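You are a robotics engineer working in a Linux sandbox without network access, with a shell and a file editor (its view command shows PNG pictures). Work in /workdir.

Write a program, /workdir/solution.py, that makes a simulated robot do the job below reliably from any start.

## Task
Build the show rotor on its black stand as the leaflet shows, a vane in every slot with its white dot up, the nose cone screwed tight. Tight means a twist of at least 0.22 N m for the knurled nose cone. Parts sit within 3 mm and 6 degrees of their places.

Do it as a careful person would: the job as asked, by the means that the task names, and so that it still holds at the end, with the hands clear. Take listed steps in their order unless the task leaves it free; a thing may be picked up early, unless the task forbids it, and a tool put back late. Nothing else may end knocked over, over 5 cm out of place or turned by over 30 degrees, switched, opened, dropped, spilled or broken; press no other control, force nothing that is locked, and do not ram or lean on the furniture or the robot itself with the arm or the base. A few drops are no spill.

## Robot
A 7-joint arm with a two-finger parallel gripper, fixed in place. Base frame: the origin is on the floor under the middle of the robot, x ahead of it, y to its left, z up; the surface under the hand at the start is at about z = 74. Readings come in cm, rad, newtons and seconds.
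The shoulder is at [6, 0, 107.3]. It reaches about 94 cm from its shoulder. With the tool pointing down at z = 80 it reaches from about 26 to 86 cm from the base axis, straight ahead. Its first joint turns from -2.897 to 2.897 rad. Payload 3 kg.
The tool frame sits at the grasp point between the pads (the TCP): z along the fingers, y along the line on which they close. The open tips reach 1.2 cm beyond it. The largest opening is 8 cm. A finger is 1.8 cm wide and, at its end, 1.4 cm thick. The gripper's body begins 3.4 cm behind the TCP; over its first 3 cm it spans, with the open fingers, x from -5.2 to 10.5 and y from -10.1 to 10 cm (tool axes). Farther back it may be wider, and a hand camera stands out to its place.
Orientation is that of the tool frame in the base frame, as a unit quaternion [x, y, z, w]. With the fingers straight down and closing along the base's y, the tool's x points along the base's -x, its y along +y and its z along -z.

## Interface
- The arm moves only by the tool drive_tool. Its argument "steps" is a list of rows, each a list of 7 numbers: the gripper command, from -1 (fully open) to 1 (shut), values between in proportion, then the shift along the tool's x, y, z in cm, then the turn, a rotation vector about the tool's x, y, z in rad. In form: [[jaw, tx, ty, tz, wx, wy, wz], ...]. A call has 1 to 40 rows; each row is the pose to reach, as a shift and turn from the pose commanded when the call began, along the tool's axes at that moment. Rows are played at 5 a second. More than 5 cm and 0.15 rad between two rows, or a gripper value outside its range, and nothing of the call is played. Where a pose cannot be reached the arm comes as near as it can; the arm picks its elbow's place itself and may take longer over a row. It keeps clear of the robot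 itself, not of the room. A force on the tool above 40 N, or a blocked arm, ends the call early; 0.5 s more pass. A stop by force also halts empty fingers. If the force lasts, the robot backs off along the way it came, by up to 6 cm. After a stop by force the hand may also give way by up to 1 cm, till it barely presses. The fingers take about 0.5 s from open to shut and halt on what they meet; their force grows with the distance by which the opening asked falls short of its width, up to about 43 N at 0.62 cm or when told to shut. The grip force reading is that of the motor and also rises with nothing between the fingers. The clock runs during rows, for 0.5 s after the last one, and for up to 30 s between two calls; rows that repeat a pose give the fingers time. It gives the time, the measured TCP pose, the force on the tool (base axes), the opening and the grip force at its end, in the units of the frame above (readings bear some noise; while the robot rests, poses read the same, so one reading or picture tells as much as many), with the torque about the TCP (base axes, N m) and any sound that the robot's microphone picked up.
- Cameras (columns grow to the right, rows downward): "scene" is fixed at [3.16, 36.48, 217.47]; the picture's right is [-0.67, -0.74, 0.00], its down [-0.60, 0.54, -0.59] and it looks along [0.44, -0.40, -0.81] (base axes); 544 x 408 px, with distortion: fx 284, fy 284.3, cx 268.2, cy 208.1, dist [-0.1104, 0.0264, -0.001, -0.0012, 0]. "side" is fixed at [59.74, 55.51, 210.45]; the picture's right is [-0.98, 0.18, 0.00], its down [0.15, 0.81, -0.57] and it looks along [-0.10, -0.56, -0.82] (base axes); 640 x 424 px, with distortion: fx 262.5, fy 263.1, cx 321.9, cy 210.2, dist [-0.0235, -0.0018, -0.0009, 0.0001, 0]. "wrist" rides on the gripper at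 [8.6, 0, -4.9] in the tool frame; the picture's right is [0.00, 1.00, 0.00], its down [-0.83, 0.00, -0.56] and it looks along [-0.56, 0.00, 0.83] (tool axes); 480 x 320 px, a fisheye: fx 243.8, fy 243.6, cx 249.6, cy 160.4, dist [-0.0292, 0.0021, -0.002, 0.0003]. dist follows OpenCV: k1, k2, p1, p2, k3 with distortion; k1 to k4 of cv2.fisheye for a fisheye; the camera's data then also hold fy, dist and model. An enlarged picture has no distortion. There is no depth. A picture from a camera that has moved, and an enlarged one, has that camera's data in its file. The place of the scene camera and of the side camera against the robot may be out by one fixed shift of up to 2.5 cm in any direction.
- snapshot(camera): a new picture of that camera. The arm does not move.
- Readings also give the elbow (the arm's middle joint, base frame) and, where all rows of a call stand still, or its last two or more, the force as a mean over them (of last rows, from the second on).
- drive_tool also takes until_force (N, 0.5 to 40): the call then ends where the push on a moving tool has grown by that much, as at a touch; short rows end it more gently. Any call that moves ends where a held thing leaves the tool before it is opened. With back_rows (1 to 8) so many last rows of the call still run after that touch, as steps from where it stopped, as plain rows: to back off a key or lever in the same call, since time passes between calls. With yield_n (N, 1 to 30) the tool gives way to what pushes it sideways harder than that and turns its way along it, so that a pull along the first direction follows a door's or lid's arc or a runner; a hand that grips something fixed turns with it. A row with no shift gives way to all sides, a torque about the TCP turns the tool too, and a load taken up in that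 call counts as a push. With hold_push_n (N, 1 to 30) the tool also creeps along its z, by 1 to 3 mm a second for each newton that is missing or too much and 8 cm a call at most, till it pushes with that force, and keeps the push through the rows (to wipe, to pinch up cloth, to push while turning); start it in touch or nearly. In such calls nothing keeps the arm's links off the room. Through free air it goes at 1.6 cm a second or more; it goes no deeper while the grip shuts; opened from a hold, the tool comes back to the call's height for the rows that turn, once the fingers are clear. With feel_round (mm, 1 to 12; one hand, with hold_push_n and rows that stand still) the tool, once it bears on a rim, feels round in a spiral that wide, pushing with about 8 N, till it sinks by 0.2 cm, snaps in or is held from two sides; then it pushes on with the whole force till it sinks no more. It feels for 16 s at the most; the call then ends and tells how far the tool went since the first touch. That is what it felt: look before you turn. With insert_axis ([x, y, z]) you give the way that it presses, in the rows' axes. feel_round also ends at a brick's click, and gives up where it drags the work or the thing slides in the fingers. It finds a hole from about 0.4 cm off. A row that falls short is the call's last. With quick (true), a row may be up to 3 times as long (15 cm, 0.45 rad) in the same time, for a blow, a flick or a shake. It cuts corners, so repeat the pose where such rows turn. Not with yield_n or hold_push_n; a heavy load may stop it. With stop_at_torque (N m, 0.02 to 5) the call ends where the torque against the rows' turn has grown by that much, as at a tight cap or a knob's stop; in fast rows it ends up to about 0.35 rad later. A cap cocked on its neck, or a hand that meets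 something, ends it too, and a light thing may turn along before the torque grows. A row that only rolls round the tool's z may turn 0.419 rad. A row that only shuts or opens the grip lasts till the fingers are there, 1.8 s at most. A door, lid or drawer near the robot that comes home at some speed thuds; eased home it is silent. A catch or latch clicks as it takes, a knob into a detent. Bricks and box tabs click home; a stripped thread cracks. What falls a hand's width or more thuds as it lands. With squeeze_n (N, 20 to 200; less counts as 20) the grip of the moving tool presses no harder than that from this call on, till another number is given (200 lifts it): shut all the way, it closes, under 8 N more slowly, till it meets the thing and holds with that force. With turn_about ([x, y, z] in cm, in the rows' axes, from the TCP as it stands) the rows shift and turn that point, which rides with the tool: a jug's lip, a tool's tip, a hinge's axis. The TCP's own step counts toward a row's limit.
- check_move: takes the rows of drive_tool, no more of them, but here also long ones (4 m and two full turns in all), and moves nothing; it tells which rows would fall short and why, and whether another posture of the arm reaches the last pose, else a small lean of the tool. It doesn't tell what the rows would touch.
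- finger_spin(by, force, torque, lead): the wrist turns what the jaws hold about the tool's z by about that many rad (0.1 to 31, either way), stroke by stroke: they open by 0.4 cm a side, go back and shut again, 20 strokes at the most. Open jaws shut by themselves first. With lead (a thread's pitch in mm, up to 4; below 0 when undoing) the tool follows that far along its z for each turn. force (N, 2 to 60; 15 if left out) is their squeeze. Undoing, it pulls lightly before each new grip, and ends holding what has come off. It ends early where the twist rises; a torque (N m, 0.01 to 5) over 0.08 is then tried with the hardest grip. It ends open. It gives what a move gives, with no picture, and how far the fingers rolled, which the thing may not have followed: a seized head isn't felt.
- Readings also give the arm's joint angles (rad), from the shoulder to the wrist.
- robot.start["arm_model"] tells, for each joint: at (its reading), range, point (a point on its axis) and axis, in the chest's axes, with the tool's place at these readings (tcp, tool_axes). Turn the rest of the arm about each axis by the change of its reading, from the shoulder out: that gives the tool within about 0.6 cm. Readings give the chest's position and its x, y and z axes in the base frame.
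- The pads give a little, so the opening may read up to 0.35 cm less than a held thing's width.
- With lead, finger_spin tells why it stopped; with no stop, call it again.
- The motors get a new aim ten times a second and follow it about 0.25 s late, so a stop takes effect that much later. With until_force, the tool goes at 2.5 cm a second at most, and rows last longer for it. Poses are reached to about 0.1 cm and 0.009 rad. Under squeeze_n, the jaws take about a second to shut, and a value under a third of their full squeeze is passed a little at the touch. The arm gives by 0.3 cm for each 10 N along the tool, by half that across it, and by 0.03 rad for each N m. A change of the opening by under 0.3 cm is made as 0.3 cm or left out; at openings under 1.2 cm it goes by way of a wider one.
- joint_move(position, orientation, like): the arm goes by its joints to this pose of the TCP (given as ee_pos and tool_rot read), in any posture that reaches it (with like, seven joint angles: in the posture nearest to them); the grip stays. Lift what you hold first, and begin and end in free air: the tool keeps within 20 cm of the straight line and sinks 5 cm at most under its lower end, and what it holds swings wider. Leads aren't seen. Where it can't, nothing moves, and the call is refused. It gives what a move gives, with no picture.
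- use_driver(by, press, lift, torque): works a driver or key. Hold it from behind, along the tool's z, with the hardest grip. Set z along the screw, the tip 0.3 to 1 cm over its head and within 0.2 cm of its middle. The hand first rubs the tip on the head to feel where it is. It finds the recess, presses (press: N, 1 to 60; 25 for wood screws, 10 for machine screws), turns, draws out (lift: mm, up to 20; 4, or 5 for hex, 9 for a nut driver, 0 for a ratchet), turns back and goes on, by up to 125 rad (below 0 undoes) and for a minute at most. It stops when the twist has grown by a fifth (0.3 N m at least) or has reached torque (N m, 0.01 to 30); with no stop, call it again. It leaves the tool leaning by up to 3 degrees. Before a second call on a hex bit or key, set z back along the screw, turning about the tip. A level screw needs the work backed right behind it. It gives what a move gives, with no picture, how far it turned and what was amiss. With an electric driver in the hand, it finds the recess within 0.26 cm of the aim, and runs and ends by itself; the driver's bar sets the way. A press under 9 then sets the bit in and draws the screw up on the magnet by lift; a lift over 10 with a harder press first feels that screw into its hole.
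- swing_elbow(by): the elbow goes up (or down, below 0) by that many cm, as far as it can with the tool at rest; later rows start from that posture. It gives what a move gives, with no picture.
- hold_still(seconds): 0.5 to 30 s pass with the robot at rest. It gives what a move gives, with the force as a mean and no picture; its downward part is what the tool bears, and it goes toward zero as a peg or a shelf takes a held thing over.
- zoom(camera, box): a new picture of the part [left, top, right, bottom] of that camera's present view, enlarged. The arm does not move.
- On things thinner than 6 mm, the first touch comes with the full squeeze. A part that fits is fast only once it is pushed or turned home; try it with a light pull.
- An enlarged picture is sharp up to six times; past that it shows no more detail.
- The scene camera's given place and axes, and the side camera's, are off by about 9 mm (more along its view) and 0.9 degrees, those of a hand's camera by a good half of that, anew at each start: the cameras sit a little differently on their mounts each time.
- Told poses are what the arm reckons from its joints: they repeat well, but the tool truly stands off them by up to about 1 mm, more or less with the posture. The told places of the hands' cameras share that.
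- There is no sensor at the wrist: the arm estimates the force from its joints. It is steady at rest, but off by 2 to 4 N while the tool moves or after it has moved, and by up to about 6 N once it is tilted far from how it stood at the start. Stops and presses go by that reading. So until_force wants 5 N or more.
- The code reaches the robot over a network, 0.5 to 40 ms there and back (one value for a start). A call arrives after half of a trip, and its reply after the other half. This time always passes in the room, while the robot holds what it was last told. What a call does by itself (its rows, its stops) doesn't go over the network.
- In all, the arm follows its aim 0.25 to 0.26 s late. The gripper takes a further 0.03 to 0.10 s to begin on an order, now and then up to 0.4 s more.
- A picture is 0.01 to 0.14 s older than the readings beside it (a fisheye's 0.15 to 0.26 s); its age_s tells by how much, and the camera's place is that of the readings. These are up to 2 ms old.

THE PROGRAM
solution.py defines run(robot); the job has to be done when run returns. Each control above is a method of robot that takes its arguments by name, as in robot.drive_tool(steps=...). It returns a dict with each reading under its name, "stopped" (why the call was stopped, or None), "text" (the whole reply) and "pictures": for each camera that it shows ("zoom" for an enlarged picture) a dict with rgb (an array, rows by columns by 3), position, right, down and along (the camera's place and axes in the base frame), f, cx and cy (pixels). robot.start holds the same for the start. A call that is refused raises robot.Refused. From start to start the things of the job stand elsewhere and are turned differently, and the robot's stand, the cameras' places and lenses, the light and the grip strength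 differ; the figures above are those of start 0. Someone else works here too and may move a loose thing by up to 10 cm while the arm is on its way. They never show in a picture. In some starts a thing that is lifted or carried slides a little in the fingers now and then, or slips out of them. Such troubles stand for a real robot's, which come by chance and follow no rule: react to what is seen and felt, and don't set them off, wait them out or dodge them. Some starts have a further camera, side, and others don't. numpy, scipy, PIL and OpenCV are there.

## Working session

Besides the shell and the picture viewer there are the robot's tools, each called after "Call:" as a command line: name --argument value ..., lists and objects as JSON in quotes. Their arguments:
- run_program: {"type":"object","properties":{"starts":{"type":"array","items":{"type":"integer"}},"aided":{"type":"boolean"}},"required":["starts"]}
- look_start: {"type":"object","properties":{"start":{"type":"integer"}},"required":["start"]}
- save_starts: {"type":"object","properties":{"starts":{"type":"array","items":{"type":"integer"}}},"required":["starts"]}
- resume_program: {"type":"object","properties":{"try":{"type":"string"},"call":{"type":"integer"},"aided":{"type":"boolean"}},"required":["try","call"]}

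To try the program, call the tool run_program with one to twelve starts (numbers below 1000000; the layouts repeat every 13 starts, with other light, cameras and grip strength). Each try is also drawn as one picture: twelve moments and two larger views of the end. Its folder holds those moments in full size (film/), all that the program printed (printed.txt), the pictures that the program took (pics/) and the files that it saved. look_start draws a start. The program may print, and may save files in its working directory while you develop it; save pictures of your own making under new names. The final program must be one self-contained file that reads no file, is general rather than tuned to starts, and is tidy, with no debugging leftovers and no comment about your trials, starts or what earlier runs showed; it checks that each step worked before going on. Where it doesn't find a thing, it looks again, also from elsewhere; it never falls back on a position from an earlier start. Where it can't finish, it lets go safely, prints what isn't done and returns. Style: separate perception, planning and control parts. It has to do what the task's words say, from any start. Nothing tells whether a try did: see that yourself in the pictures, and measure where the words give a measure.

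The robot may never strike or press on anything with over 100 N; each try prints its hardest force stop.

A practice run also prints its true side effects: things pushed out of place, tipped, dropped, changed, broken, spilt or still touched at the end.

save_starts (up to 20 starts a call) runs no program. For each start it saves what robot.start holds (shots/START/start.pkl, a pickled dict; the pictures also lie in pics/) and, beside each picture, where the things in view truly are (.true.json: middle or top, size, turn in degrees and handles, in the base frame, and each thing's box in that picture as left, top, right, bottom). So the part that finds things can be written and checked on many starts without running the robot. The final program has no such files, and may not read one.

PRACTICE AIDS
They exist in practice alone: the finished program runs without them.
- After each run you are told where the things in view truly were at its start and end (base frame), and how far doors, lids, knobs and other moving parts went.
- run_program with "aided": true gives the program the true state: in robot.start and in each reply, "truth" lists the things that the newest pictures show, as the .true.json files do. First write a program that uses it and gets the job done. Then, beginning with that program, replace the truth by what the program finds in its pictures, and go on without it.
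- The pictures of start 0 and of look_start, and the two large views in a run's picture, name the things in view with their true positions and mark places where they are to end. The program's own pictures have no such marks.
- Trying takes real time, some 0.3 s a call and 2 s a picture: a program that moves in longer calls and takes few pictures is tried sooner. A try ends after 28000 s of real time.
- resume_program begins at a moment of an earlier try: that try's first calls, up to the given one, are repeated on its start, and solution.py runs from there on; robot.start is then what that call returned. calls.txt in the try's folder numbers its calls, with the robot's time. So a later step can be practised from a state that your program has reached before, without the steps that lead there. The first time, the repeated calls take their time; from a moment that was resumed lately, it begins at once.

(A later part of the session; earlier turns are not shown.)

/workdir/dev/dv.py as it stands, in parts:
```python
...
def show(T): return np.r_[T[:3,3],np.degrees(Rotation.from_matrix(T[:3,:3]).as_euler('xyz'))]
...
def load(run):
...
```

```bash
cd /workdir; cat src/p4_finding.py
```

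```text
# ======================================================================================================
# Perception: finding the things on the table
# ======================================================================================================


@dataclass(eq=False)
class Thing:
    """A shape at a pose; `measured` once a close view has shown it, `set_aside` once it is put on a free spot."""
    shape: Shape
    pose: np.ndarray
    measured: bool = False
    set_aside: bool = False

    @property
    def middle(self):
        return point_of(self.pose, self.shape.middle)

    @property
    def cloud(self):
        return moved(self.pose, self.shape.cloud)


def resting(shape, poses, height):
    """The poses raised or lowered until the shape's lowest point is at this height."""
    bottom = moved(poses, shape.edges[:, 0])[..., 2].min(axis=-1)
    return shift(np.multiply.outer(height - bottom, Z)) @ poses


def blueness(view):
    """+1 where the picture has a vane's blue, -1 where it clearly has not."""
    red, _, blue = np.moveaxis(view.blurred(1) / view.lens.cast, 2, 0)
    return np.clip(((blue - red) / (blue + red + 12) - 0.17) / 0.08, -1, 1)


def paleness(view, channel, times):
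    """+1 where the picture's chosen channel is well over so many times as light as the table, -1 where it is not."""
    light = channel(view.blurred(1), axis=2)
    return np.clip((light / (np.percentile(light, 40) + 1) - times) / 0.2, -1, 1)


# Ways to tell paper and white plastic from the table, and from a light floor beyond it.
PALE = [partial(paleness, channel=channel, times=times) for times in (1.2, 1.45) for channel in (np.max, np.min)]


def glint(view):
    """How much brighter than their surroundings and than the table small spots are, like the cone's highlight."""
    light, cm = np.log(view.blurred(1).mean(axis=2) + 10), view.focal / 50
    spot = cv2.getStructuringElement(cv2.MORPH_ELLIPSE, [int(4.5 * cm) | 1] * 2)
    around = cv2.morphologyEx(light, cv2.MORPH_OPEN, spot)
    return np.clip(cv2.GaussianBlur(light - np.maximum(around, np.median(light)), (0, 0), 0.6 * cm), 1e-3, 0.7)


def dot_evidence(view, vane, others=()):
    """+1 if the view shows the white dot where a vane at this pose has it, -1 if it shows none there, else 0."""
    spots = moved(vane, DOT + ring(np.vstack([circle(0.17, 12), circle(0.36, 12)]), 0))
    if unit(view.eye - spots[0]) @ vane[:3, 2] < 0.25 or not unscreened(view, spots, others).all():
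        return 0
    inside, outside = sample(view.blurred(1), view.project(spots)[None])[0, :, 0].reshape(2, -1)
    step, glare = np.percentile(inside - outside, 40), np.median(outside) > 200
    return 1 if step > 22 else -int(step < 12 and not glare)


class Ground:
    """A level square of cells round a point, onto which pictures are laid."""

    def __init__(self, centre, reach, cell):
        self.centre, self.cell, self.half = np.asarray(centre, float), cell, int(reach / cell)
        steps = np.arange(-self.half, self.half + 1) * cell
        self.points = self.centre + np.stack(np.meshgrid(steps, steps, [0], indexing="ij"), axis=-1)[:, :, 0]

    def shadows(self, clouds, eye):
        """For each cloud, the cells in front of which the eye sees it."""
        x, y, z = np.moveaxis(clouds - eye.astype(np.float32), 2, 0)
        start = ((eye - self.centre) / self.cell).tolist()
        stretch = -start[2] / np.minimum(z, -0.1)
        i, j = (np.clip(ray * stretch + (begin + self.half + 1.5), 0, 2 * self.half + 2).astype(int)
                for ray, begin in zip((x, y), start))
        masks = np.zeros((len(clouds), 2 * self.half + 3, 2 * self.half + 3), np.uint8)
        masks[np.arange(len(clouds))[:, None], i, j] = 1
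        return masks[:, 1:-1, 1:-1]

    def outline_of(self, thing, eye):
        """The cells that a thing covers, with a little to spare."""
        mask = self.shadows(thing.cloud[None], eye)[0]
        size = int((2.5 if thing.shape is LEAFLET else 0.5) / self.cell) | 1
        mask = cv2.morphologyEx(mask, cv2.MORPH_CLOSE, np.ones((size + 2, size + 2)))
        return cv2.dilate(mask, np.ones((3, 3))) > 0

    def lay(self, view, image):
        """The picture's values at the cells, and which cells it shows."""
        return sample(image, view.project(self.points)), view.shows(self.points)

    def evidence(self, views, colour, others):
        """One map of a colour for each view; 0 where the view shows nothing, or one of the other things."""
        maps = []
        for view in views:
            values, shown = self.lay(view, colour(view))
            for other in others:
                shown &= ~self.outline_of(other, view.eye)
            maps.append((values * shown).astype(np.float32))
        return np.array(maps)

    def peaks(self, values, apart_by, count):
        """The places of the highest values, and those values."""
        tops = np.argwhere((values == ndimage.maximum_filter(values, int(2 * apart_by / self.cell) + 1)) & (values > 0))
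        tops = tops[np.argsort(-values[tuple(tops.T)])[:count]]
        return self.points[tuple(tops.T)], values[tuple(tops.T)]


def slide(shape, poses, views, colour, others, centre, reach, cell):
    """Slides each pose, which stands at the centre, to where its silhouette covers most of a colour and
    leaves least round it. Gives the poses, best first, and the best one's balance (1 if it is all that colour)."""
    stencil = Ground(centre, 1.5 * shape.radius, cell)
    ground = Ground(centre, 1.5 * shape.radius + reach, cell)
    views = [view for view in views if view.shows(ground.points[::4, ::4]).any()]
    if not views:
        return poses, 0.0
    clouds, maps = moved(poses, shape.surface(0.7 * cell)).astype(np.float32), ground.evidence(views, colour, others)
    spectrum, masks, padded = 0, [], [fft.next_fast_len(len(maps[0]), True)] * 2
    for view, evidence in zip(views, maps):
        masks.append(np.array([cv2.morphologyEx(mask, cv2.MORPH_CLOSE, np.ones((3, 3)))
                               for mask in stencil.shadows(clouds, view.eye)], np.float32))
        stencils = 1.5 * masks[-1] - 0.5 * np.array([cv2.dilate(mask, np.ones((5, 5))) for mask in masks[-1]])
        spectrum += fft.rfft2(evidence, padded) * fft.rfft2(stencils, padded).conj()
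    steps = 2 * (ground.half - stencil.half) + 1
    scores = fft.irfft2(spectrum, padded)[:, :steps, :steps]
    flat = scores.reshape(len(poses), -1)
    corners = np.column_stack(np.unravel_index(flat.argmax(axis=1), scores.shape[1:]))
    order = np.argsort(-flat.max(axis=1))
    (i, j), size = corners[order[0]], 2 * stencil.half + 1
    covered = maps[:, i:i + size, j:j + size] * np.array([mask[order[0]] for mask in masks])
    slid = shift(ring((corners - ground.half + stencil.half) * cell, 0)) @ poses
    return slid[order], covered.sum() / (np.abs(covered).sum() + 2 / cell ** 2)


class Stain:
    """A vane's colour round a place in one picture, on a coarse grid, with the depth of what may hide it."""
    CELL = 0.22

    def __init__(self, view, place, reach, others):
        self.view, self.size, self.step = view, int(2 * reach / self.CELL), self.CELL / view.pixel_size(place)
        self.corner = (view.project(place) - self.step * self.size / 2).astype(np.float32)
        pixels = self.corner + self.step * (0.5 + np.stack(np.indices([self.size] * 2), axis=2))
        self.depth = sample(np.minimum(view.hand_depth, 999).astype(np.float32), pixels / 4 - 0.5).ravel()
        colour = sample(cv2.GaussianBlur(blueness(view), (0, 0), 0.3 * self.step), pixels)
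        colour[np.any((pixels < 0) | (pixels > view.size), axis=2)] = 0
        for other in others:
            cells, depths = self.cells(other.pose[None], other.shape.surface(0.15))
            np.minimum.at(self.depth, cells, depths + 0.3)
            if other.shape is VANE:
                covered = np.bincount(cells.ravel(), minlength=colour.size).reshape(colour.shape) > 0
                colour[ndimage.binary_dilation(covered) & (colour > 0)] = 0
        self.colour = np.pad(colour[1:-1, 1:-1], 1).ravel()

    def cells(self, poses, points):
        """For each pose, the cells that its points fall in, and their depths."""
        pixels, depths = self.view.project_many(poses, points)
        i, j = np.clip((pixels - self.corner) / self.step, 0, self.size - 1).astype(int).transpose(2, 0, 1)
        return i * self.size + j, depths

    def shown(self, poses, points):
        """The cells of the points, and an empty one for those that are hidden."""
        cells, depths = self.cells(poses, points)
        return cells * (depths < self.depth[cells])

    def cover(self, poses):
        """How much of the colour a vane covers at each pose, less what it covers of other colours."""
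        masks = np.zeros((len(poses), self.colour.size), np.float32)
        masks[np.arange(len(poses))[:, None], self.shown(poses, VANE.surface(0.25))] = 1
        return masks @ self.colour


def stray_vane(views, centre, others):
    """The pose of a vane on the rotor or under it: where the views agree on a blue that the other things do not
    explain. None if there is no such place."""
    def votes(points):
        return sum(stain.colour[stain.shown(np.eye(4)[None], points)[0]] for stain in stains)

    stains, steps = [Stain(view, centre + 5 * Z, 17, others) for view in views], np.arange(-13, 13.1, 0.4)
    offsets = np.column_stack(spread(steps, steps, np.arange(0.4, 11, 0.4)))
    agreed = np.clip(votes(centre + offsets) - 1, 0, 1) * (np.linalg.norm(offsets * (1, 1, 0.7), axis=1) < 13)
    density = ndimage.gaussian_filter(agreed.reshape(len(steps), len(steps), -1), 2.5, mode="constant")
    if density.max() < 0.03:
        return None
    guesses = tumble(views, centre + offsets[density.argmax()], others)
    found, _ = identify(VANE, views, guesses, ANYHOW, others, bed=(centre[2], np.inf))
    return found if votes(moved(found, VANE.cloud)).mean() > 1 else None


def tumble(views, place, others):
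    """Poses, turned in any way, in which a vane near the place best explains the blue in the views."""
    stains, random = [Stain(view, place, 6.2, others) for view in views], np.random.default_rng(0)

    def best_first(poses):
        return poses[np.argsort(-sum(stain.cover(poses @ shift(-VANE.middle)) for stain in stains))]

    poses = pose(Rotation.random(4000, random).as_matrix(), place + random.normal(size=(4000, 3)) * 0.8)
    for size, count in zip(np.geomspace(0.6, 0.08, 14), np.geomspace(150, 24, 14).astype(int)):
        poses = np.repeat(distinct(best_first(poses), count, max(size, 0.25)), 1200 // count, axis=0)
        shakes = random.normal(size=(len(poses), 6)) * size * [1, 1, 1, 0.35, 0.35, 0.35]
        shakes[::1200 // count] = 0
        poses = pose(rotation(shakes[:, 3:]) @ poses[:, :3, :3], poses[:, :3, 3] + shakes[:, :3])
    for found in distinct(best_first(poses), 6):
        yield from found @ shift(-VANE.middle) @ np.array([np.eye(4), TURNED_OVER])


def with_texture(shape):
    """The shape with the fine edges that tell how it is turned, but are too many to fit."""
    return KNURLED_CONE if shape is CONE else shape


def toppled_fits(shape, view, middle, others, count=1, props=()):
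    """Rough fits of a round part that may lean, lie or be upside down near a point; `count` for each way. Where a
    tall thing props it up, it leans further and its middle is higher."""
    ways = [(1.73, 24, 0)] if shape is CONE else [(0.33, 6, 0), *props]
    turns = np.concatenate([shift([middle])] + [pose(rotation(tilt * ring(circle(1, sides), 0)), middle + rise * Z)
                                                for tilt, sides, rise in ways])
    for at in (np.concatenate([turns, turns @ spin(X, np.pi)]) if shape is PLATE else turns) @ shift(-shape.middle):
        for guess in scan(with_texture(shape), [view], at, 1.5, np.pi / SLOTS * (shape is DISC), others, count=count):
            yield fit(shape, [view], guess, ANYHOW, COARSE, others)


def topple(shape, views, middle, others, props=()):
    """The pose and support of such a part in several views."""
    guesses = (best_of(toppled_fits(shape, view, middle, others, props=props))[0] for view in views)
    return best_of(fit(shape, views, guess, ANYHOW, (0.4,) + COARSE, others) for guess in guesses)


def glints(views, centre, reach, others):
    """Likely places of the cone, on the centre's level, and how bright its highlight is at each."""
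    ground = Ground(centre + 3.2 * Z, reach, 0.3)
    maps = ground.evidence(views, glint, others)
    places, brightness = ground.peaks(ndimage.gaussian_filter(mean_seen(maps), 2), 3, 5)
    return places - 3.2 * Z, brightness


def mean_seen(maps):
    """The mean of some maps of evidence over those that show each cell."""
    return np.maximum(maps, 0).sum(axis=0) / np.maximum(np.sum(maps != 0, axis=0), 2)


def ring_votes(rings, views, centre, reach, others):
    """Likely places, on the centre's level, of a thing with these level rings (radius, height)."""
    votes = 0
    for radius, height in rings:
        ground = Ground(centre + height * Z, reach, 0.3)
        offsets = Ground(np.zeros(3), radius + 1, 0.3).points
        band = np.exp(-0.5 * ((np.linalg.norm(offsets, axis=2) - radius) / 0.25) ** 2)
        kernels = level(2 * heading(offsets)) * (band / band.sum())[..., None]
        trend = 0
        for view in views:
            colours, shown = ground.lay(view, view.blurred(1))
            for other in others:
                shown &= ~ground.outline_of(other, view.eye)
            trend += doubled_normals(*np.gradient(colours, axis=(0, 1)), 8) * shown[..., None]
        votes += sum(cv2.filter2D(trend[..., k], -1, kernels[..., k]) for k in (0, 1))
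    return ground.peaks(votes, 2, 5)[0] - height * Z


# The level rings (radius, height) by which round things are found.
RINGS = {STAND: [(6.15, 0.9), (3, FLANGE_TOP)], DISC: [(4.5, DISC_TOP), (1.85, HUB_TOP)],
         PLATE: [(4.3, 0.2), (2.37, PLATE_TOP)], CONE: [(2.1, 1.8)]}
UPTURNED_PLATE_RINGS = [(4.4, PLATE_TOP), (2.0, PLATE_TOP)]

# How a disc or plate may be propped up on the table: its tilt, to how many sides, and the rise of its middle.
PROPPED = [(0.7, 10, 2.3), (1.1, 12, 3.0)]

# How far a fit may shift and turn a thing along the base axes.
ON_TABLE = (0.5, 0.5, 0.05, 0.003, 0.003, 0.2)
NEARLY_LEVEL = (0.5, 0.5, 0.1, 0.01, 0.01, 0.2)
ON_STAND = (0.15, 0.15, 0.05, 0.002, 0.002, 0.04)
IN_HAND = (0.2, 0.2, 0.2, 0.05, 0.05, 0.05)
ANYHOW = (0.5, 0.5, 0.5, 0.2, 0.2, 0.2)

# The support that settles where a part is, in wide and in close pictures, and the handicap of an odd pose.
SURE_FROM_AFAR = {DISC: 0.62, PLATE: 0.65, CONE: 0.85}
CLEARLY_SEEN = {DISC: 0.5, PLATE: 0.5, CONE: 0.72}
SURE = {DISC: 0.5, VANE: 0.5, PLATE: 0.45, CONE: 0.4}
ODD = 0.08

# A vane with its dot down, and one that sags in its slot until the plate holds it.
TURNED_OVER = shift(VANE_HEIGHT * Z) @ spin(X, np.pi)
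HANGING = shift(1.7 * X) @ spin(Y, 0.1) @ shift(-1.7 * X)
< truncated lines 284-337 >
...iews, centre, reach, astray=False, last_seen=()):
        """The best place for a round thing on the centre's level, and its support. One that is astray may lean
        or lie."""
        others, best = [other for other in self.things if other.shape is not HOLDER], (None, 0)
        leads = self.leads(shape, views, centre, reach, astray)
        for place in last_seen:
            merits = [merit for at, merit in leads if gap_between(at, place) < 2]
            leads.append((place, 0.15 + max(merits, default=0)))
        for place, merit in leads:
            near = [view for view in views if view.shows(place[None])[0]]
            if not near:
                continue
            if astray:
                fits = [topple(shape, near, place + shape.middle, others)]
            else:
                guesses = scan(shape, near, upright(place), 1.2, np.pi / SLOTS * (shape is DISC), count=2)
                fits = [fit(shape, near, guess, ON_TABLE, COARSE, others) for guess in guesses]
            for found, support in fits:
                thing = Thing(shape, found)
                best = best_of([best, (thing, support + merit - self.doubt(thing) - ODD * astray)])
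        return best

    def find_at_rotor(self, shape, views):
        """A round part that close views show on the rotor or under it, and its support."""
        centre, best = self.on_table(self.stand.middle), (None, 0)
        others = self.near(self.stand, 20) + [self.stand]
        for place, _ in self.leads(shape, views, centre, 12, True) + self.leads(shape, views, centre + 9 * Z, 8, True):
            clear = [view for view in views if unscreened(view, place + shape.cloud[::20], others).mean() > 0.6]
            if len(clear) > 1 and best[1] < WELL_SUPPORTED:
                props = PROPPED if place[2] < self.table + 1 else ()
                found, _ = topple(shape, clear[:2], place + shape.middle, others, props)
                support = np.mean([fit(shape, [view], found, IN_HAND, FINE, others)[1] for view in clear])
                thing = Thing(shape, found, measured=True)
                best = best_of([best, (thing, support - self.doubt(thing))])
        return best

    def find_pale(self, shape, views, yaws, cell, colour):
        """The best place for a holder or the leaflet in the work area, and how well its edges are borne out."""
        found, reach = upright(self.on_table(self.stand.middle)), 42
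        for turns in (yaws, np.radians(np.arange(-9, 10, 3))):
            guesses = found @ spin(Z, turns)
            poses, balance = slide(shape, guesses, views, colour, self.furniture, found[:3, 3], reach, cell)
            found, reach = poses[0], 6
        guesses = [found, found @ spin(Z, np.pi)] if shape is HOLDER else [found, *scan(shape, views, found, 6, 0.15)]
        fits = [fit(shape, views, guess, ON_TABLE, (0.6, 0.4) + COARSE, self.furniture)[0] for guess in guesses]
        found, merit = best_of((at, sum(agreement(shape, at, view, self.furniture) for view in views)) for at in fits)
        return Thing(shape, found), merit * (balance > 0.1)

    def match_vane(self, views, place, rolls, cell, known=None):
        """Poses of a vane near the place, best first, and the balance of colour."""
        centre = self.on_table(place) + 1.1 * Z
        yaws, rolls = spread(np.radians(np.arange(0, 360, 12)), np.radians(rolls))
        poses = resting(VANE, shift(centre) @ spin(Z, yaws) @ spin(X, rolls) @ shift(-VANE.middle), self.table)
        return slide(VANE, poses, views, blueness, self.screens(known), centre, 3, cell)

    def find_vanes(self, views, close_views, count):
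        """Takes the likeliest vanes as the loose things, and tells whether all are clearly seen. Close views of the
        rotor show those that have strayed there."""
        ground, merits = Ground(self.on_table(self.stand.middle) + 1.1 * Z, 55, 0.4), {}
        maps = ground.evidence(views, blueness, self.screens())
        for _ in range(count + 4):
            places, strength = ground.peaks(ndimage.gaussian_filter(mean_seen(maps), 3), 3, 1)
            if sum(merit > 0.3 for merit in merits.values()) >= count or not len(places) or strength[0] < 0.06:
                break
            poses, balance = self.match_vane(views, places[0], (0, 25, -25, 90, -90), 0.25)
            vane = Thing(VANE, poses[0])
            maps *= ~np.array([ground.outline_of(vane, view.eye) for view in views])
            maps *= gap_between(ground.points, places[0]) > 1
            if balance > -0.2:
                self.loose.append(vane)
                merits[vane] = min(balance, 0.25 if close_views and self.at_rotor(vane) else 1) - 2 * self.doubt(vane)
        self.loose = [vane for vane in merits if merits[vane] > 0.3]
        for stray in self.strays(close_views) if close_views and count else ():
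            merits = {vane: merit for vane, merit in merits.items()
                      if merit > 0.3 or gap_between(vane.middle, stray.middle) > 4}
            merits[stray] = 0.8 - 2 * self.doubt(stray)
        self.loose = sorted(merits, key=merits.get, reverse=True)[:count]
        return sum(merit > 0.2 for merit in merits.values()) >= count

    def strays(self, views):
        """The loose vanes that lie on the rotor or under it."""
        known, found = self.rotor + self.near(self.stand, 24, self.loose), []
        while len(found) < 4:
            at = stray_vane(views, self.on_table(self.stand.middle), known + found)
            if at is None:
                break
            found.append(Thing(VANE, at, measured=True))
        return found

    def find_furniture(self, views):
        """Finds the leaflet and the vane holders. A leaflet that the views do not show stays where it was last seen."""
        before, self.furniture = self.furniture, []
        away = heading(self.stand.middle - np.mean([view.eye for view in views], axis=0))
        searches = [(LEAFLET, away + np.radians(np.arange(-100, 101, 10)), 1.0)]
        for shape, yaws, cell in searches + 2 * [(HOLDER, np.radians(np.arange(0, 180, 10)), 0.5)]:
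            thing, merit = best_of(self.find_pale(shape, views, yaws, cell, colour) for colour in PALE)
            if merit > 0:
                self.furniture.append(thing)
            elif shape is LEAFLET:
                self.furniture += [other for other in before if other.shape is LEAFLET]

    def find_parts(self, views, wanted, close_views=(), before=()):
        """Looks afresh for the loose parts whose shapes are wanted, and tells whether all are clearly seen. A part
        that was not among the things known before may have fallen, which close views of the rotor help to tell."""
        self.loose, centre = [], self.on_table(self.stand.middle)
        clear = self.find_vanes(views, close_views, wanted.count(VANE))
        for shape in (shape for shape in (PLATE, DISC, CONE) if shape in wanted):
            last_seen = [self.on_table(thing.middle) for thing in before if thing.shape is shape]
            best = self.find_round(shape, views, centre, 55, last_seen=last_seen)
            if close_views and not last_seen and best[1] < SURE_FROM_AFAR[shape]:
                thing, support = self.find_at_rotor(shape, close_views)
                fallen = (thing, 1) if support > 0.55 else self.find_round(shape, views, centre, 55, astray=True)
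                best = best_of([best, fallen])
            if best[1] > 0.3:
                self.loose.append(best[0])
            clear = clear and best[1] > CLEARLY_SEEN[shape]
        return clear

    def near(self, thing, reach, among=None):
        """The other things that may stand before this one in a picture from close by."""
        return [other for other in (self.things if among is None else among)
                if other is not thing and other.shape not in (HOLDER, LEAFLET)
                and gap_between(other.middle, thing.middle) < reach + other.shape.radius]

    def bed(self, thing):
        """The heights between which a thing can rest: the table's, and that of whatever may be under it."""
        tops = [other.cloud[:, 2].max() for other in self.besides(thing) if other.shape is not LEAFLET
                and level_gap(other.middle, thing.middle) < other.shape.radius + thing.shape.radius + 2]
        return self.table, max(tops, default=self.table)

    def measure_vane(self, vane, view, others):
        def guesses():
            yield from scan(VANE, [view], vane.pose, 1.2, 0.2, others)
            poses, balance = self.match_vane([view], vane.middle, np.arange(-75, 91, 15), 0.15, vane)
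            for guess in distinct(poses, 3 * (balance > 0.3)):
                yield from (scan(VANE, [view], turned, 0.4, 0.1, others)[0] for turned in (guess, guess @ TURNED_OVER))
            yield from tumble([view], vane.middle, others)

        return identify(VANE, [view], guesses(), ANYHOW, others, bed=self.bed(vane))

    def measure_round(self, thing, view, others):
        shape, turn = thing.shape, np.pi / SLOTS * (thing.shape is DISC)
        on_table = thing.middle[2] < self.table + shape.middle[2] + 0.5 and np.sin(lean_of(thing.pose)) < 0.05
        freedom = NEARLY_LEVEL if on_table else ANYHOW
        guesses = (guess for reach in (1.2, 0.6)
                   for guess in scan(shape, [view], thing.pose, reach, turn, others, count=3))
        found, support = identify(shape, [view], guesses, freedom, others, bed=self.bed(thing))
        if support < WELL_SUPPORTED:
            guesses = [guess for guess, _ in toppled_fits(shape, view, thing.middle, others, count=2)]
            guesses.sort(key=lambda guess: -agreement(with_texture(shape), guess, view, others))
            toppled = identify(shape, [view], guesses[:5], ANYHOW, others, bed=self.bed(thing))
            if toppled[1] > support + ODD:
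                (found, support), freedom = toppled, ANYHOW
        if shape is DISC:
            found, _ = best_of(fit(DISC, [view], found @ spin(Z, 2 * turn * k), freedom, FINE[-2:], others)
                               for k in range(SLOTS // 2))
        return found, support

    def inspect(self, thing, view):
        """Measures a loose thing in a close view; tells whether it is about where it was thought to be."""
        measure = self.measure_vane if thing.shape is VANE else self.measure_round
        found, support = measure(thing, view, self.near(thing, 8))
        if support > SURE[thing.shape]:
            thing.pose, thing.measured = found, True
        return support > SURE[thing.shape]


def distinct(poses, count, angle=0.4):
    """The first few poses that are turned clearly apart."""
    chosen = []
    while len(poses) and len(chosen) < count:
        chosen.append(poses[0])
        poses = poses[np.sum(poses[:, :3, :3] * poses[0, :3, :3], axis=(1, 2)) < 1 + 2 * np.cos(angle)]
    return chosen


def identify(shape, views, guesses, freedom, others, best=(None, -np.inf), bed=(-np.inf, np.inf)):
    """The pose that the views bear out best, found from the guesses, and its support. A fit whose lowest point is
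    not within the heights of its bed counts less, and is tried again there. A vane's dot helps to tell its top."""
    def astray(found):
        bottom = moved(found, shape.cloud)[:, 2].min()
        return np.clip(bottom, bed[0] - 0.25, bed[1] + 0.6) - bottom

    def weighed(found, support):
        fits, ray, rise = [(found, support)], views[0].eye - found[:3, 3], astray(found)
        if 0 < abs(rise) < 1.5 and support > 0.4:
            guess = shift(ray / ray[2] * (rise + 0.25 * np.sign(rise))) @ found
            fits.append(fit(shape, views, guess, IN_HAND, COARSE + FINE, others))
        return best_of((found, support - 0.3 * abs(astray(found))) for found, support in fits)

    def dots(vane):
        return sum(dot_evidence(view, vane, others) for view in views)

    for guess in guesses:
        best = best_of([weighed(*fit(shape, views, guess, freedom, COARSE + FINE, others)), best])
        if best[1] > WELL_SUPPORTED:
            break
    found, support = best_of([best, weighed(*refit(shape, views, *best, freedom, others))])
    if shape is VANE and dots(found @ TURNED_OVER) > dots(found):
        turned = weighed(*fit(VANE, views, found @ TURNED_OVER, IN_HAND, COARSE[2:] + FINE, others))
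        return turned if turned[1] > support - 0.2 else (found, support)
    return found, support


def mostly_hidden(shape, supposed, view, others):
    shown, whole = (len(seen_edges(shape, supposed, view, 0.2, screens)[0]) for screens in (others, ()))
    return shown < 0.35 * whole


def measure_held(shape, view, expected, others):
    """The pose of the part in the fingers, or None if the view does not show it there. It may be at one of the
    expected poses, or have slid and turned between the pads."""
    def guesses():
        pads = view.tool[:3, [2, 0, 1]].T
        for guess in expected:
            yield from scan(shape, [view], guess, 0.8, 0.2, others, pads)
            yield from scan(shape, [view], guess, 0.6, 0.25 * (shape is not CONE), others)
        for turn in [*spin(Y, [0, 0.35, -0.35, 0.7, -0.7, 1.1, -1.1]), *spin(X, [0.22, -0.22])]:
            turned = shift(-0.5 * Z) @ view.tool @ turn @ inverse(view.tool) @ expected[0]
            yield from scan(with_texture(shape), [view], turned, 1.5, 0.2, others, pads)
        if shape is VANE:
            yield from tumble([view], point_of(expected[0], VANE.middle), others)

    if mostly_hidden(shape, expected[0], view, others):
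        return expected[0]
    found, support = fit(shape, [view], expected[0], IN_HAND, COARSE[2:] + FINE, others)
    support += 0.1 * (np.less(apart(found, expected[0]), (0.25, 0.07)).all() and support > SURE[shape])
    further = guesses() if support < WELL_SUPPORTED else ()
    found, support = identify(shape, [view], further, ANYHOW, others, (found, support))
    return found if support > SURE[shape] else None


def measure_mounted(shape, view, supposed, others):
    """The pose in which the view shows the stand or a part on it; it may differ a little from view to view."""
    best = fit(shape, [view], supposed, ON_STAND, COARSE[2:] + FINE, others)
    turn = 0.06 * (shape is DISC)
    for guess in scan(shape, [view], supposed, 0.45, turn, others, count=3) if best[1] < 0.72 else ():
        best = best_of([best, fit(shape, [view], guess, ON_STAND, FINE, others)])
    return best[0]


def sits_on(seat, shape, view, others):
    """The part as it sits on this seat, if the view shows it there; else None. A vane hangs a little."""
    guess = seat @ HANGING if shape is VANE else seat
    first = fit(shape, [view], guess, IN_HAND, COARSE[2:] + FINE, others)
    found, support = identify(shape, [view], (), IN_HAND, others, first)
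    distance = gap_between(point_of(found, shape.middle), point_of(guess, shape.middle))
    if support < SURE[shape] or distance > 0.4 or lean_of(found) > 0.3:
        return None
    return Thing(shape, found if shape is DISC else guess)
```

```bash
cd /workdir/dev; cat t67.py; sed -n 282,340p ../src/p4_finding.py; python3 - <<'EOF'
from dv import *
D,L=load('047_start59')
print([(i,l['tag']) for i,l in enumerate(D['log'])][:30])
for f in D['fits']:
    if f[0]=='disc' and len(f[1])<=2 and f[1][0] in range(1,8) and f[4]>0.4: print(f[1],show(f[3]),round(f[4],2),f[5])
EOF
```

```text
from dv import *
import re
D,L=load('046_start59'); c=np.array([59.8,-12.3,78.4]); txt=open('../runs/046_start59/dev.txt').read()
for m in list(re.finditer(r'#(\d+) MOUNTED',txt))[int(sys.argv[1]):6:2]:
    a=int(m[1])+1; close=[L[i] for i in range(a,a+6) if L[i].tool[2,3]<D['table']+37 and abs(L[i].tool[2,2]+np.cos(.05))>.003]; sc=scene_at(D,a+24); sc.loose=[t for t in sc.loose if t.shape is not DISC]; t0=time.time()
    th,s=sc.find_at_rotor(DISC,close); print(a,len(close),'%.2f'%s,th.middle-c,np.degrees(lean_of(th.pose)).round(),'%.0fs'%(time.time()-t0),flush=True)
TURNED_OVER = shift(VANE_HEIGHT * Z) @ spin(X, np.pi)
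HANGING = shift(1.7 * X) @ spin(Y, 0.1) @ shift(-1.7 * X)


class Scene:
    """What is known to be on the table. `rotor` holds the stand and the parts that are mounted on it; `doubts`
    holds the places where a close look did not show what was expected."""

    def __init__(self):
        self.table = 74.0
        self.rotor, self.loose, self.furniture, self.doubts = [], [], [], []

    @property
    def stand(self):
        return self.rotor[0]

    @property
    def things(self):
        return self.rotor + self.loose + self.furniture

    def besides(self, thing):
        return [other for other in self.things if other is not thing]

    def on_table(self, point):
        return np.array([point[0], point[1], self.table])

    def from_stand(self, thing):
        return level_gap(thing.middle, self.stand.middle)

    def at_rotor(self, thing):
        return self.from_stand(thing) < 11

    def screens(self, thing=None):
        """The things whose place in a picture says nothing about a vane's colour."""
        return [other for other in self.besides(thing) if other.shape not in (HOLDER, STAND)]

    def lose(self, thing):
        """Forgets a loose thing that did not prove to be where it was seen."""
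        self.doubts.append(thing.middle)
        self.loose = [other for other in self.loose if other is not thing]

    def doubt(self, thing):
        return 0.15 * sum(level_gap(place, thing.middle) < 2.5 for place in self.doubts)

    def leads(self, shape, views, centre, reach, astray):
        """Places on the centre's level where a round thing may be, each with a merit."""
        masked = self.things if centre[2] < self.table + FLANGE_TOP else []
        leads = list(zip(*glints(views, centre, reach, masked))) if shape is CONE else []
        if shape is not CONE or astray:
            masked = [thing for thing in masked if thing.shape is not HOLDER]
            for rings in [RINGS[shape]] + [UPTURNED_PLATE_RINGS] * (astray and shape is PLATE):
                leads += [(place, 0) for place in ring_votes(rings, views, centre, reach, masked)
                          if all(gap_between(place, other) > 1 for other, _ in leads)]
        return leads

    def find_round(self, shape, views, centre, reach, astray=False, last_seen=()):
        """The best place for a round thing on the centre's level, and its support. One that is astray may lean
        or lie."""
        others, best = [other for other in self.things if other.shape is not HOLDER], (None, 0)
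[(0, ''), (1, ''), (2, ''), (3, ''), (4, ''), (5, ''), (6, 'survey'), (7, 'survey'), (8, 'survey'), (9, 'survey'), (10, 'survey'), (11, 'survey'), (12, 'survey'), (13, 'survey'), (14, 'survey'), (15, 'survey'), (16, 'survey'), (17, 'survey'), (18, 'survey'), (19, 'survey'), (20, 'survey'), (21, 'survey'), (22, 'pick'), (23, 'pick'), (24, 'pick'), (25, 'pick'), (26, 'pick'), (27, 'pick'), (28, 'pick'), (29, 'pick')]
[1] [ 60.04  -13.439  76.451  16.841  34.99   10.856] 0.44 (0.5, 0.5, 0.5, 0.2, 0.2, 0.2)
[1] [ 59.991 -13.757  76.931  -8.982  41.292 -15.467] 0.42 (0.5, 0.5, 0.5, 0.2, 0.2, 0.2)
[1, 3] [ 60.079 -13.422  76.381  17.848  35.197  11.793] 0.44 (0.5, 0.5, 0.5, 0.2, 0.2, 0.2)
[3] [ 63.524 -13.744  74.063  -9.052  17.83   11.415] 0.42 (0.5, 0.5, 0.5, 0.2, 0.2, 0.2)
[3] [ 63.966 -12.15   74.144 -19.493   1.449  15.43 ] 0.43 (0.5, 0.5, 0.5, 0.2, 0.2, 0.2)
[3] [ 64.664 -13.475  74.15   10.792 -19.499 -19.378] 0.44 (0.5, 0.5, 0.5, 0.2, 0.2, 0.2)
[3] [ 62.479 -13.485  76.746 -13.702  38.258 -22.982] 0.44 (0.5, 0.5, 0.5, 0.2, 0.2, 0.2)
[3] [ 62.046 -13.91   77.014 -41.166   0.448  18.058] 0.49 (0.5, 0.5, 0.5, 0.2, 0.2, 0.2)
[3] [ 61.718 -12.911  76.902 -35.076 -21.708   6.694] 0.5 (0.5, 0.5, 0.5, 0.2, 0.2, 0.2)
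[3] [ 59.572 -13.806  78.305  -1.619  62.567  -1.149] 0.42 (0.5, 0.5, 0.5, 0.2, 0.2, 0.2)
[3] [ 62.008 -14.351  78.106 -44.218  51.126 -36.512] 0.42 (0.5, 0.5, 0.5, 0.2, 0.2, 0.2)
[3] [ 63.791 -14.829  78.217 -60.09   24.688   1.113] 0.47 (0.5, 0.5, 0.5, 0.2, 0.2, 0.2)
[3] [ 62.068 -14.658  78.248 -62.88   -2.126  -0.477] 0.45 (0.5, 0.5, 0.5, 0.2, 0.2, 0.2)
[3] [ 65.495 -14.94   77.914 -59.354 -23.265  35.436] 0.41 (0.5, 0.5, 0.5, 0.2, 0.2, 0.2)
[3] [ 64.615 -14.453  78.313 -44.657 -48.707  25.693] 0.42 (0.5, 0.5, 0.5, 0.2, 0.2, 0.2)
[3] [ 62.86  -12.667  78.326  60.605 -26.31  -30.28 ] 0.43 (0.5, 0.5, 0.5, 0.2, 0.2, 0.2)
[1, 3] [ 61.593 -13.109  76.971 -35.786 -21.626   5.492] 0.41 (0.5, 0.5, 0.5, 0.2, 0.2, 0.2)
[1] [ 68.384 -29.924  78.352  61.386  -2.202   9.397] 0.42 (0.5, 0.5, 0.5, 0.2, 0.2, 0.2)
[1] [ 72.765  -4.877  76.455  31.611 -22.622 -20.546] 0.44 (0.5, 0.5, 0.5, 0.2, 0.2, 0.2)
[1] [ 70.158  -4.935  78.208  63.25    0.418 -14.801] 0.41 (0.5, 0.5, 0.5, 0.2, 0.2, 0.2)
[1] [71.025 -4.388 78.058 58.05  24.829 14.549] 0.45 (0.5, 0.5, 0.5, 0.2, 0.2, 0.2)
[1] [70.261 -4.594 78.338 44.464 50.9   13.399] 0.41 (0.5, 0.5, 0.5, 0.2, 0.2, 0.2)
[1] [ 68.837  -5.118  78.523   3.366  62.918 -16.37 ] 0.41 (0.5, 0.5, 0.5, 0.2, 0.2, 0.2)
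[1] [ 71.82   -8.516  78.107 -65.003   0.215  -0.956] 0.5 (0.5, 0.5, 0.5, 0.2, 0.2, 0.2)
[1] [ 72.167  -8.198  78.111 -60.193 -27.209   0.234] 0.49 (0.5, 0.5, 0.5, 0.2, 0.2, 0.2)
[1] [ 71.216  -5.076  77.845   1.251 -65.105  18.523] 0.41 (0.5, 0.5, 0.5, 0.2, 0.2, 0.2)
[1] [ 72.09   -5.13   78.05   45.009 -50.111 -33.815] 0.45 (0.5, 0.5, 0.5, 0.2, 0.2, 0.2)
[1] [ 61.569 -18.731  83.072   1.688  -2.087  -4.004] 0.43 (0.5, 0.5, 0.5, 0.2, 0.2, 0.2)
[1] [ 61.525 -18.457  83.103  13.741   0.029   4.128] 0.43 (0.5, 0.5, 0.5, 0.2, 0.2, 0.2)
[1] [ 61.338 -18.669  83.173   9.565  12.1     5.576] 0.45 (0.5, 0.5, 0.5, 0.2, 0.2, 0.2)
[1] [ 61.437 -18.954  83.076  -9.211  15.039  -9.905] 0.41 (0.5, 0.5, 0.5, 0.2, 0.2, 0.2)
[1] [ 61.591 -19.104  83.146 -17.249  -2.021  -0.093] 0.47 (0.5, 0.5, 0.5, 0.2, 0.2, 0.2)
[1] [ 61.817 -18.962  83.223 -10.99  -16.321  -6.99 ] 0.47 (0.5, 0.5, 0.5, 0.2, 0.2, 0.2)
[1] [ 61.924 -18.651  82.977   8.023 -16.014  -1.247] 0.43 (0.5, 0.5, 0.5, 0.2, 0.2, 0.2)
[3] [ 69.    -27.764  82.994  -0.157   1.06    3.998] 0.41 (0.5, 0.5, 0.5, 0.2, 0.2, 0.2)
[3] [ 70.646 -26.934  83.257   9.733  16.378  15.18 ] 0.48 (0.5, 0.5, 0.5, 0.2, 0.2, 0.2)
[3] [ 71.035 -28.583  83.089  -9.157  17.591   3.917] 0.51 (0.5, 0.5, 0.5, 0.2, 0.2, 0.2)
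[3] [ 70.995 -28.051  83.138  10.165 -16.767  -9.443] 0.4 (0.5, 0.5, 0.5, 0.2, 0.2, 0.2)
[6] [ 61.255 -11.655  74.217 -21.123  -0.908  18.951] 0.48 (0.5, 0.5, 0.5, 0.2, 0.2, 0.2)
[6] [ 61.68  -11.306  74.115 -12.242 -16.052  -3.904] 0.47 (0.5, 0.5, 0.5, 0.2, 0.2, 0.2)
[6] [ 61.9   -10.933  74.134  11.096 -19.229  -5.713] 0.44 (0.5, 0.5, 0.5, 0.2, 0.2, 0.2)
[6] [ 78.47  -34.804  74.039  -2.155   1.726  11.321] 0.44 (0.5, 0.5, 0.5, 0.2, 0.2, 0.2)
[6] [ 76.723 -34.099  74.051  11.954  19.775  19.367] 0.46 (0.5, 0.5, 0.5, 0.2, 0.2, 0.2)
[6] [ 77.74  -35.295  74.181  -9.833  13.398   4.743] 0.46 (0.5, 0.5, 0.5, 0.2, 0.2, 0.2)
[6] [ 78.117 -35.358  74.285 -17.689   2.049 -15.155] 0.46 (0.5, 0.5, 0.5, 0.2, 0.2, 0.2)
[6] [ 79.082 -34.406  74.22    5.942 -16.142  12.154] 0.41 (0.5, 0.5, 0.5, 0.2, 0.2, 0.2)
[7] [ 78.667 -34.415  73.903  -2.73   -2.473  13.444] 0.43 (0.5, 0.5, 0.5, 0.2, 0.2, 0.2)
[7] [ 78.679 -32.846  74.08   19.805  -1.386  -5.053] 0.42 (0.5, 0.5, 0.5, 0.2, 0.2, 0.2)
[7] [ 77.55  -34.101  73.995   8.058  16.944  20.214] 0.45 (0.5, 0.5, 0.5, 0.2, 0.2, 0.2)
[7] [ 77.538 -34.996  74.235 -13.453  17.921   3.482] 0.46 (0.5, 0.5, 0.5, 0.2, 0.2, 0.2)
[7] [ 78.56  -35.018  74.001 -21.325   2.399  11.805] 0.46 (0.5, 0.5, 0.5, 0.2, 0.2, 0.2)
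[7] [ 79.087 -34.756  74.254 -13.072 -12.007  14.225] 0.44 (0.5, 0.5, 0.5, 0.2, 0.2, 0.2)
[7] [ 79.24  -34.146  74.105  14.461 -18.199 -12.982] 0.43 (0.5, 0.5, 0.5, 0.2, 0.2, 0.2)
[1] [ 60.04  -13.439  76.451  16.841  34.99   10.856] 0.44 (0.5, 0.5, 0.5, 0.2, 0.2, 0.2)
[1] [ 59.991 -13.757  76.931  -8.982  41.292 -15.467] 0.42 (0.5, 0.5, 0.5, 0.2, 0.2, 0.2)
[1, 3] [ 60.079 -13.422  76.381  17.848  35.197  11.793] 0.44 (0.5, 0.5, 0.5, 0.2, 0.2, 0.2)
[3] [ 63.524 -13.744  74.063  -9.052  17.83   11.415] 0.42 (0.5, 0.5, 0.5, 0.2, 0.2, 0.2)
[3] [ 63.966 -12.15   74.144 -19.493   1.449  15.43 ] 0.43 (0.5, 0.5, 0.5, 0.2, 0.2, 0.2)
[3] [ 64.664 -13.475  74.15   10.792 -19.499 -19.378] 0.44 (0.5, 0.5, 0.5, 0.2, 0.2, 0.2)
[3] [ 62.479 -13.485  76.746 -13.702  38.258 -22.982] 0.44 (0.5, 0.5, 0.5, 0.2, 0.2, 0.2)
[3] [ 62.046 -13.91   77.014 -41.166   0.448  18.058] 0.49 (0.5, 0.5, 0.5, 0.2, 0.2, 0.2)
[3] [ 61.718 -12.911  76.902 -35.076 -21.708   6.694] 0.5 (0.5, 0.5, 0.5, 0.2, 0.2, 0.2)
[3] [ 59.572 -13.806  78.305  -1.619  62.567  -1.149] 0.42 (0.5, 0.5, 0.5, 0.2, 0.2, 0.2)
[3] [ 62.008 -14.351  78.106 -44.218  51.126 -36.512] 0.42 (0.5, 0.5, 0.5, 0.2, 0.2, 0.2)
[3] [ 63.791 -14.829  78.217 -60.09   24.688   1.113] 0.47 (0.5, 0.5, 0.5, 0.2, 0.2, 0.2)
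[3] [ 62.068 -14.658  78.248 -62.88   -2.126  -0.477] 0.45 (0.5, 0.5, 0.5, 0.2, 0.2, 0.2)
[3] [ 65.495 -14.94   77.914 -59.354 -23.265  35.436] 0.41 (0.5, 0.5, 0.5, 0.2, 0.2, 0.2)
[3] [ 64.615 -14.453  78.313 -44.657 -48.707  25.693] 0.42 (0.5, 0.5, 0.5, 0.2, 0.2, 0.2)
[3] [ 62.86  -12.667  78.326  60.605 -26.31  -30.28 ] 0.43 (0.5, 0.5, 0.5, 0.2, 0.2, 0.2)
[1, 3] [ 61.593 -13.109  76.971 -35.786 -21.626   5.492] 0.41 (0.5, 0.5, 0.5, 0.2, 0.2, 0.2)
[1] [ 68.36  -29.911  78.349  61.597  -1.995   9.575] 0.43 (0.5, 0.5, 0.5, 0.2, 0.2, 0.2)
[1] [ 72.765  -4.877  76.455  31.611 -22.622 -20.546] 0.44 (0.5, 0.5, 0.5, 0.2, 0.2, 0.2)
[1] [ 70.158  -4.935  78.208  63.25    0.418 -14.801] 0.41 (0.5, 0.5, 0.5, 0.2, 0.2, 0.2)
[1] [71.025 -4.388 78.058 58.05  24.829 14.549] 0.45 (0.5, 0.5, 0.5, 0.2, 0.2, 0.2)
[1] [70.261 -4.594 78.338 44.464 50.9   13.399] 0.41 (0.5, 0.5, 0.5, 0.2, 0.2, 0.2)
[1] [ 68.837  -5.118  78.523   3.366  62.918 -16.37 ] 0.41 (0.5, 0.5, 0.5, 0.2, 0.2, 0.2)
[1] [ 71.82   -8.516  78.107 -65.003   0.215  -0.956] 0.5 (0.5, 0.5, 0.5, 0.2, 0.2, 0.2)
[1] [ 72.167  -8.198  78.111 -60.193 -27.209   0.234] 0.49 (0.5, 0.5, 0.5, 0.2, 0.2, 0.2)
[1] [ 71.216  -5.076  77.845   1.251 -65.105  18.523] 0.41 (0.5, 0.5, 0.5, 0.2, 0.2, 0.2)
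[1] [ 72.09   -5.13   78.05   45.009 -50.111 -33.815] 0.45 (0.5, 0.5, 0.5, 0.2, 0.2, 0.2)
[1] [ 61.569 -18.731  83.072   1.688  -2.087  -4.004] 0.43 (0.5, 0.5, 0.5, 0.2, 0.2, 0.2)
[1] [ 61.525 -18.457  83.103  13.741   0.029   4.128] 0.43 (0.5, 0.5, 0.5, 0.2, 0.2, 0.2)
[1] [ 61.338 -18.669  83.173   9.565  12.1     5.576] 0.45 (0.5, 0.5, 0.5, 0.2, 0.2, 0.2)
[1] [ 61.437 -18.954  83.076  -9.211  15.039  -9.905] 0.41 (0.5, 0.5, 0.5, 0.2, 0.2, 0.2)
[1] [ 61.591 -19.104  83.146 -17.249  -2.021  -0.093] 0.47 (0.5, 0.5, 0.5, 0.2, 0.2, 0.2)
[1] [ 61.817 -18.962  83.223 -10.99  -16.321  -6.99 ] 0.47 (0.5, 0.5, 0.5, 0.2, 0.2, 0.2)
[1] [ 61.924 -18.651  82.977   8.023 -16.014  -1.247] 0.43 (0.5, 0.5, 0.5, 0.2, 0.2, 0.2)
[3] [ 69.    -27.764  82.994  -0.157   1.06    3.998] 0.41 (0.5, 0.5, 0.5, 0.2, 0.2, 0.2)
[3] [ 70.646 -26.934  83.257   9.733  16.378  15.18 ] 0.48 (0.5, 0.5, 0.5, 0.2, 0.2, 0.2)
[3] [ 71.035 -28.583  83.089  -9.157  17.591   3.917] 0.51 (0.5, 0.5, 0.5, 0.2, 0.2, 0.2)
[3] [ 70.995 -28.051  83.138  10.165 -16.767  -9.443] 0.4 (0.5, 0.5, 0.5, 0.2, 0.2, 0.2)
[6] [ 61.246 -11.772  74.303 -20.452  -1.659  18.414] 0.51 (0.5, 0.5, 0.5, 0.2, 0.2, 0.2)
[6] [ 61.661 -11.289  74.13  -12.263 -15.957  -4.019] 0.48 (0.5, 0.5, 0.5, 0.2, 0.2, 0.2)
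[6] [ 61.903 -10.797  74.011  11.505 -18.62   -3.78 ] 0.43 (0.5, 0.5, 0.5, 0.2, 0.2, 0.2)
[1] [ 60.04  -13.439  76.451  16.841  34.99   10.856] 0.44 (0.5, 0.5, 0.5, 0.2, 0.2, 0.2)
[1] [ 59.991 -13.757  76.931  -8.982  41.292 -15.467] 0.42 (0.5, 0.5, 0.5, 0.2, 0.2, 0.2)
[1, 3] [ 60.079 -13.422  76.381  17.848  35.197  11.793] 0.44 (0.5, 0.5, 0.5, 0.2, 0.2, 0.2)
[3] [ 63.524 -13.744  74.063  -9.052  17.83   11.415] 0.42 (0.5, 0.5, 0.5, 0.2, 0.2, 0.2)
[3] [ 63.966 -12.15   74.144 -19.493   1.449  15.43 ] 0.43 (0.5, 0.5, 0.5, 0.2, 0.2, 0.2)
[3] [ 64.664 -13.475  74.15   10.792 -19.499 -19.378] 0.44 (0.5, 0.5, 0.5, 0.2, 0.2, 0.2)
[3] [ 62.479 -13.485  76.746 -13.702  38.258 -22.982] 0.44 (0.5, 0.5, 0.5, 0.2, 0.2, 0.2)
[3] [ 62.046 -13.91   77.014 -41.166   0.448  18.058] 0.49 (0.5, 0.5, 0.5, 0.2, 0.2, 0.2)
[3] [ 61.718 -12.911  76.902 -35.076 -21.708   6.694] 0.5 (0.5, 0.5, 0.5, 0.2, 0.2, 0.2)
[3] [ 59.572 -13.806  78.305  -1.619  62.567  -1.149] 0.42 (0.5, 0.5, 0.5, 0.2, 0.2, 0.2)
[3] [ 62.008 -14.351  78.106 -44.218  51.126 -36.512] 0.42 (0.5, 0.5, 0.5, 0.2, 0.2, 0.2)
[3] [ 63.791 -14.829  78.217 -60.09   24.688   1.113] 0.47 (0.5, 0.5, 0.5, 0.2, 0.2, 0.2)
[3] [ 62.068 -14.658  78.248 -62.88   -2.126  -0.477] 0.45 (0.5, 0.5, 0.5, 0.2, 0.2, 0.2)
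[3] [ 65.495 -14.94   77.914 -59.354 -23.265  35.436] 0.41 (0.5, 0.5, 0.5, 0.2, 0.2, 0.2)
[3] [ 64.615 -14.453  78.313 -44.657 -48.707  25.693] 0.42 (0.5, 0.5, 0.5, 0.2, 0.2, 0.2)
[3] [ 62.86  -12.667  78.326  60.605 -26.31  -30.28 ] 0.43 (0.5, 0.5, 0.5, 0.2, 0.2, 0.2)
[1, 3] [ 61.593 -13.109  76.971 -35.786 -21.626   5.492] 0.41 (0.5, 0.5, 0.5, 0.2, 0.2, 0.2)
[1] [ 68.36  -29.911  78.349  61.597  -1.995   9.575] 0.43 (0.5, 0.5, 0.5, 0.2, 0.2, 0.2)
[1] [ 72.765  -4.877  76.455  31.611 -22.622 -20.546] 0.44 (0.5, 0.5, 0.5, 0.2, 0.2, 0.2)
[1] [ 70.158  -4.935  78.208  63.25    0.418 -14.801] 0.41 (0.5, 0.5, 0.5, 0.2, 0.2, 0.2)
[1] [71.025 -4.388 78.058 58.05  24.829 14.549] 0.45 (0.5, 0.5, 0.5, 0.2, 0.2, 0.2)
[1] [70.261 -4.594 78.338 44.464 50.9   13.399] 0.41 (0.5, 0.5, 0.5, 0.2, 0.2, 0.2)
[1] [ 68.837  -5.118  78.523   3.366  62.918 -16.37 ] 0.41 (0.5, 0.5, 0.5, 0.2, 0.2, 0.2)
[1] [ 71.82   -8.516  78.107 -65.003   0.215  -0.956] 0.5 (0.5, 0.5, 0.5, 0.2, 0.2, 0.2)
[1] [ 72.167  -8.198  78.111 -60.193 -27.209   0.234] 0.49 (0.5, 0.5, 0.5, 0.2, 0.2, 0.2)
[1] [ 71.216  -5.076  77.845   1.251 -65.105  18.523] 0.41 (0.5, 0.5, 0.5, 0.2, 0.2, 0.2)
[1] [ 72.09   -5.13   78.05   45.009 -50.111 -33.815] 0.45 (0.5, 0.5, 0.5, 0.2, 0.2, 0.2)
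[1] [ 61.569 -18.731  83.072   1.688  -2.087  -4.004] 0.43 (0.5, 0.5, 0.5, 0.2, 0.2, 0.2)
[1] [ 61.525 -18.457  83.103  13.741   0.029   4.128] 0.43 (0.5, 0.5, 0.5, 0.2, 0.2, 0.2)
[1] [ 61.338 -18.669  83.173   9.565  12.1     5.576] 0.45 (0.5, 0.5, 0.5, 0.2, 0.2, 0.2)
[1] [ 61.437 -18.954  83.076  -9.211  15.039  -9.905] 0.41 (0.5, 0.5, 0.5, 0.2, 0.2, 0.2)
[1] [ 61.591 -19.104  83.146 -17.249  -2.021  -0.093] 0.47 (0.5, 0.5, 0.5, 0.2, 0.2, 0.2)
[1] [ 61.817 -18.962  83.223 -10.99  -16.321  -6.99 ] 0.47 (0.5, 0.5, 0.5, 0.2, 0.2, 0.2)
[1] [ 61.924 -18.651  82.977   8.023 -16.014  -1.247] 0.43 (0.5, 0.5, 0.5, 0.2, 0.2, 0.2)
[3] [ 69.    -27.764  82.994  -0.157   1.06    3.998] 0.41 (0.5, 0.5, 0.5, 0.2, 0.2, 0.2)
[3] [ 70.646 -26.934  83.257   9.733  16.378  15.18 ] 0.48 (0.5, 0.5, 0.5, 0.2, 0.2, 0.2)
[3] [ 71.035 -28.583  83.089  -9.157  17.591   3.917] 0.51 (0.5, 0.5, 0.5, 0.2, 0.2, 0.2)
[3] [ 70.995 -28.051  83.138  10.165 -16.767  -9.443] 0.4 (0.5, 0.5, 0.5, 0.2, 0.2, 0.2)
[6] [ 60.414 -12.886  74.062  -3.396  -1.739   4.274] 0.42 (0.5, 0.5, 0.5, 0.2, 0.2, 0.2)
[6] [ 60.417 -11.735  74.18  -19.305  -2.373  -5.82 ] 0.42 (0.5, 0.5, 0.5, 0.2, 0.2, 0.2)
[6] [ 61.732 -11.316  74.137 -12.358 -17.018  -5.001] 0.48 (0.5, 0.5, 0.5, 0.2, 0.2, 0.2)
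[6] [ 62.031 -10.966  74.2    11.665 -18.541 -11.342] 0.43 (0.5, 0.5, 0.5, 0.2, 0.2, 0.2)
```

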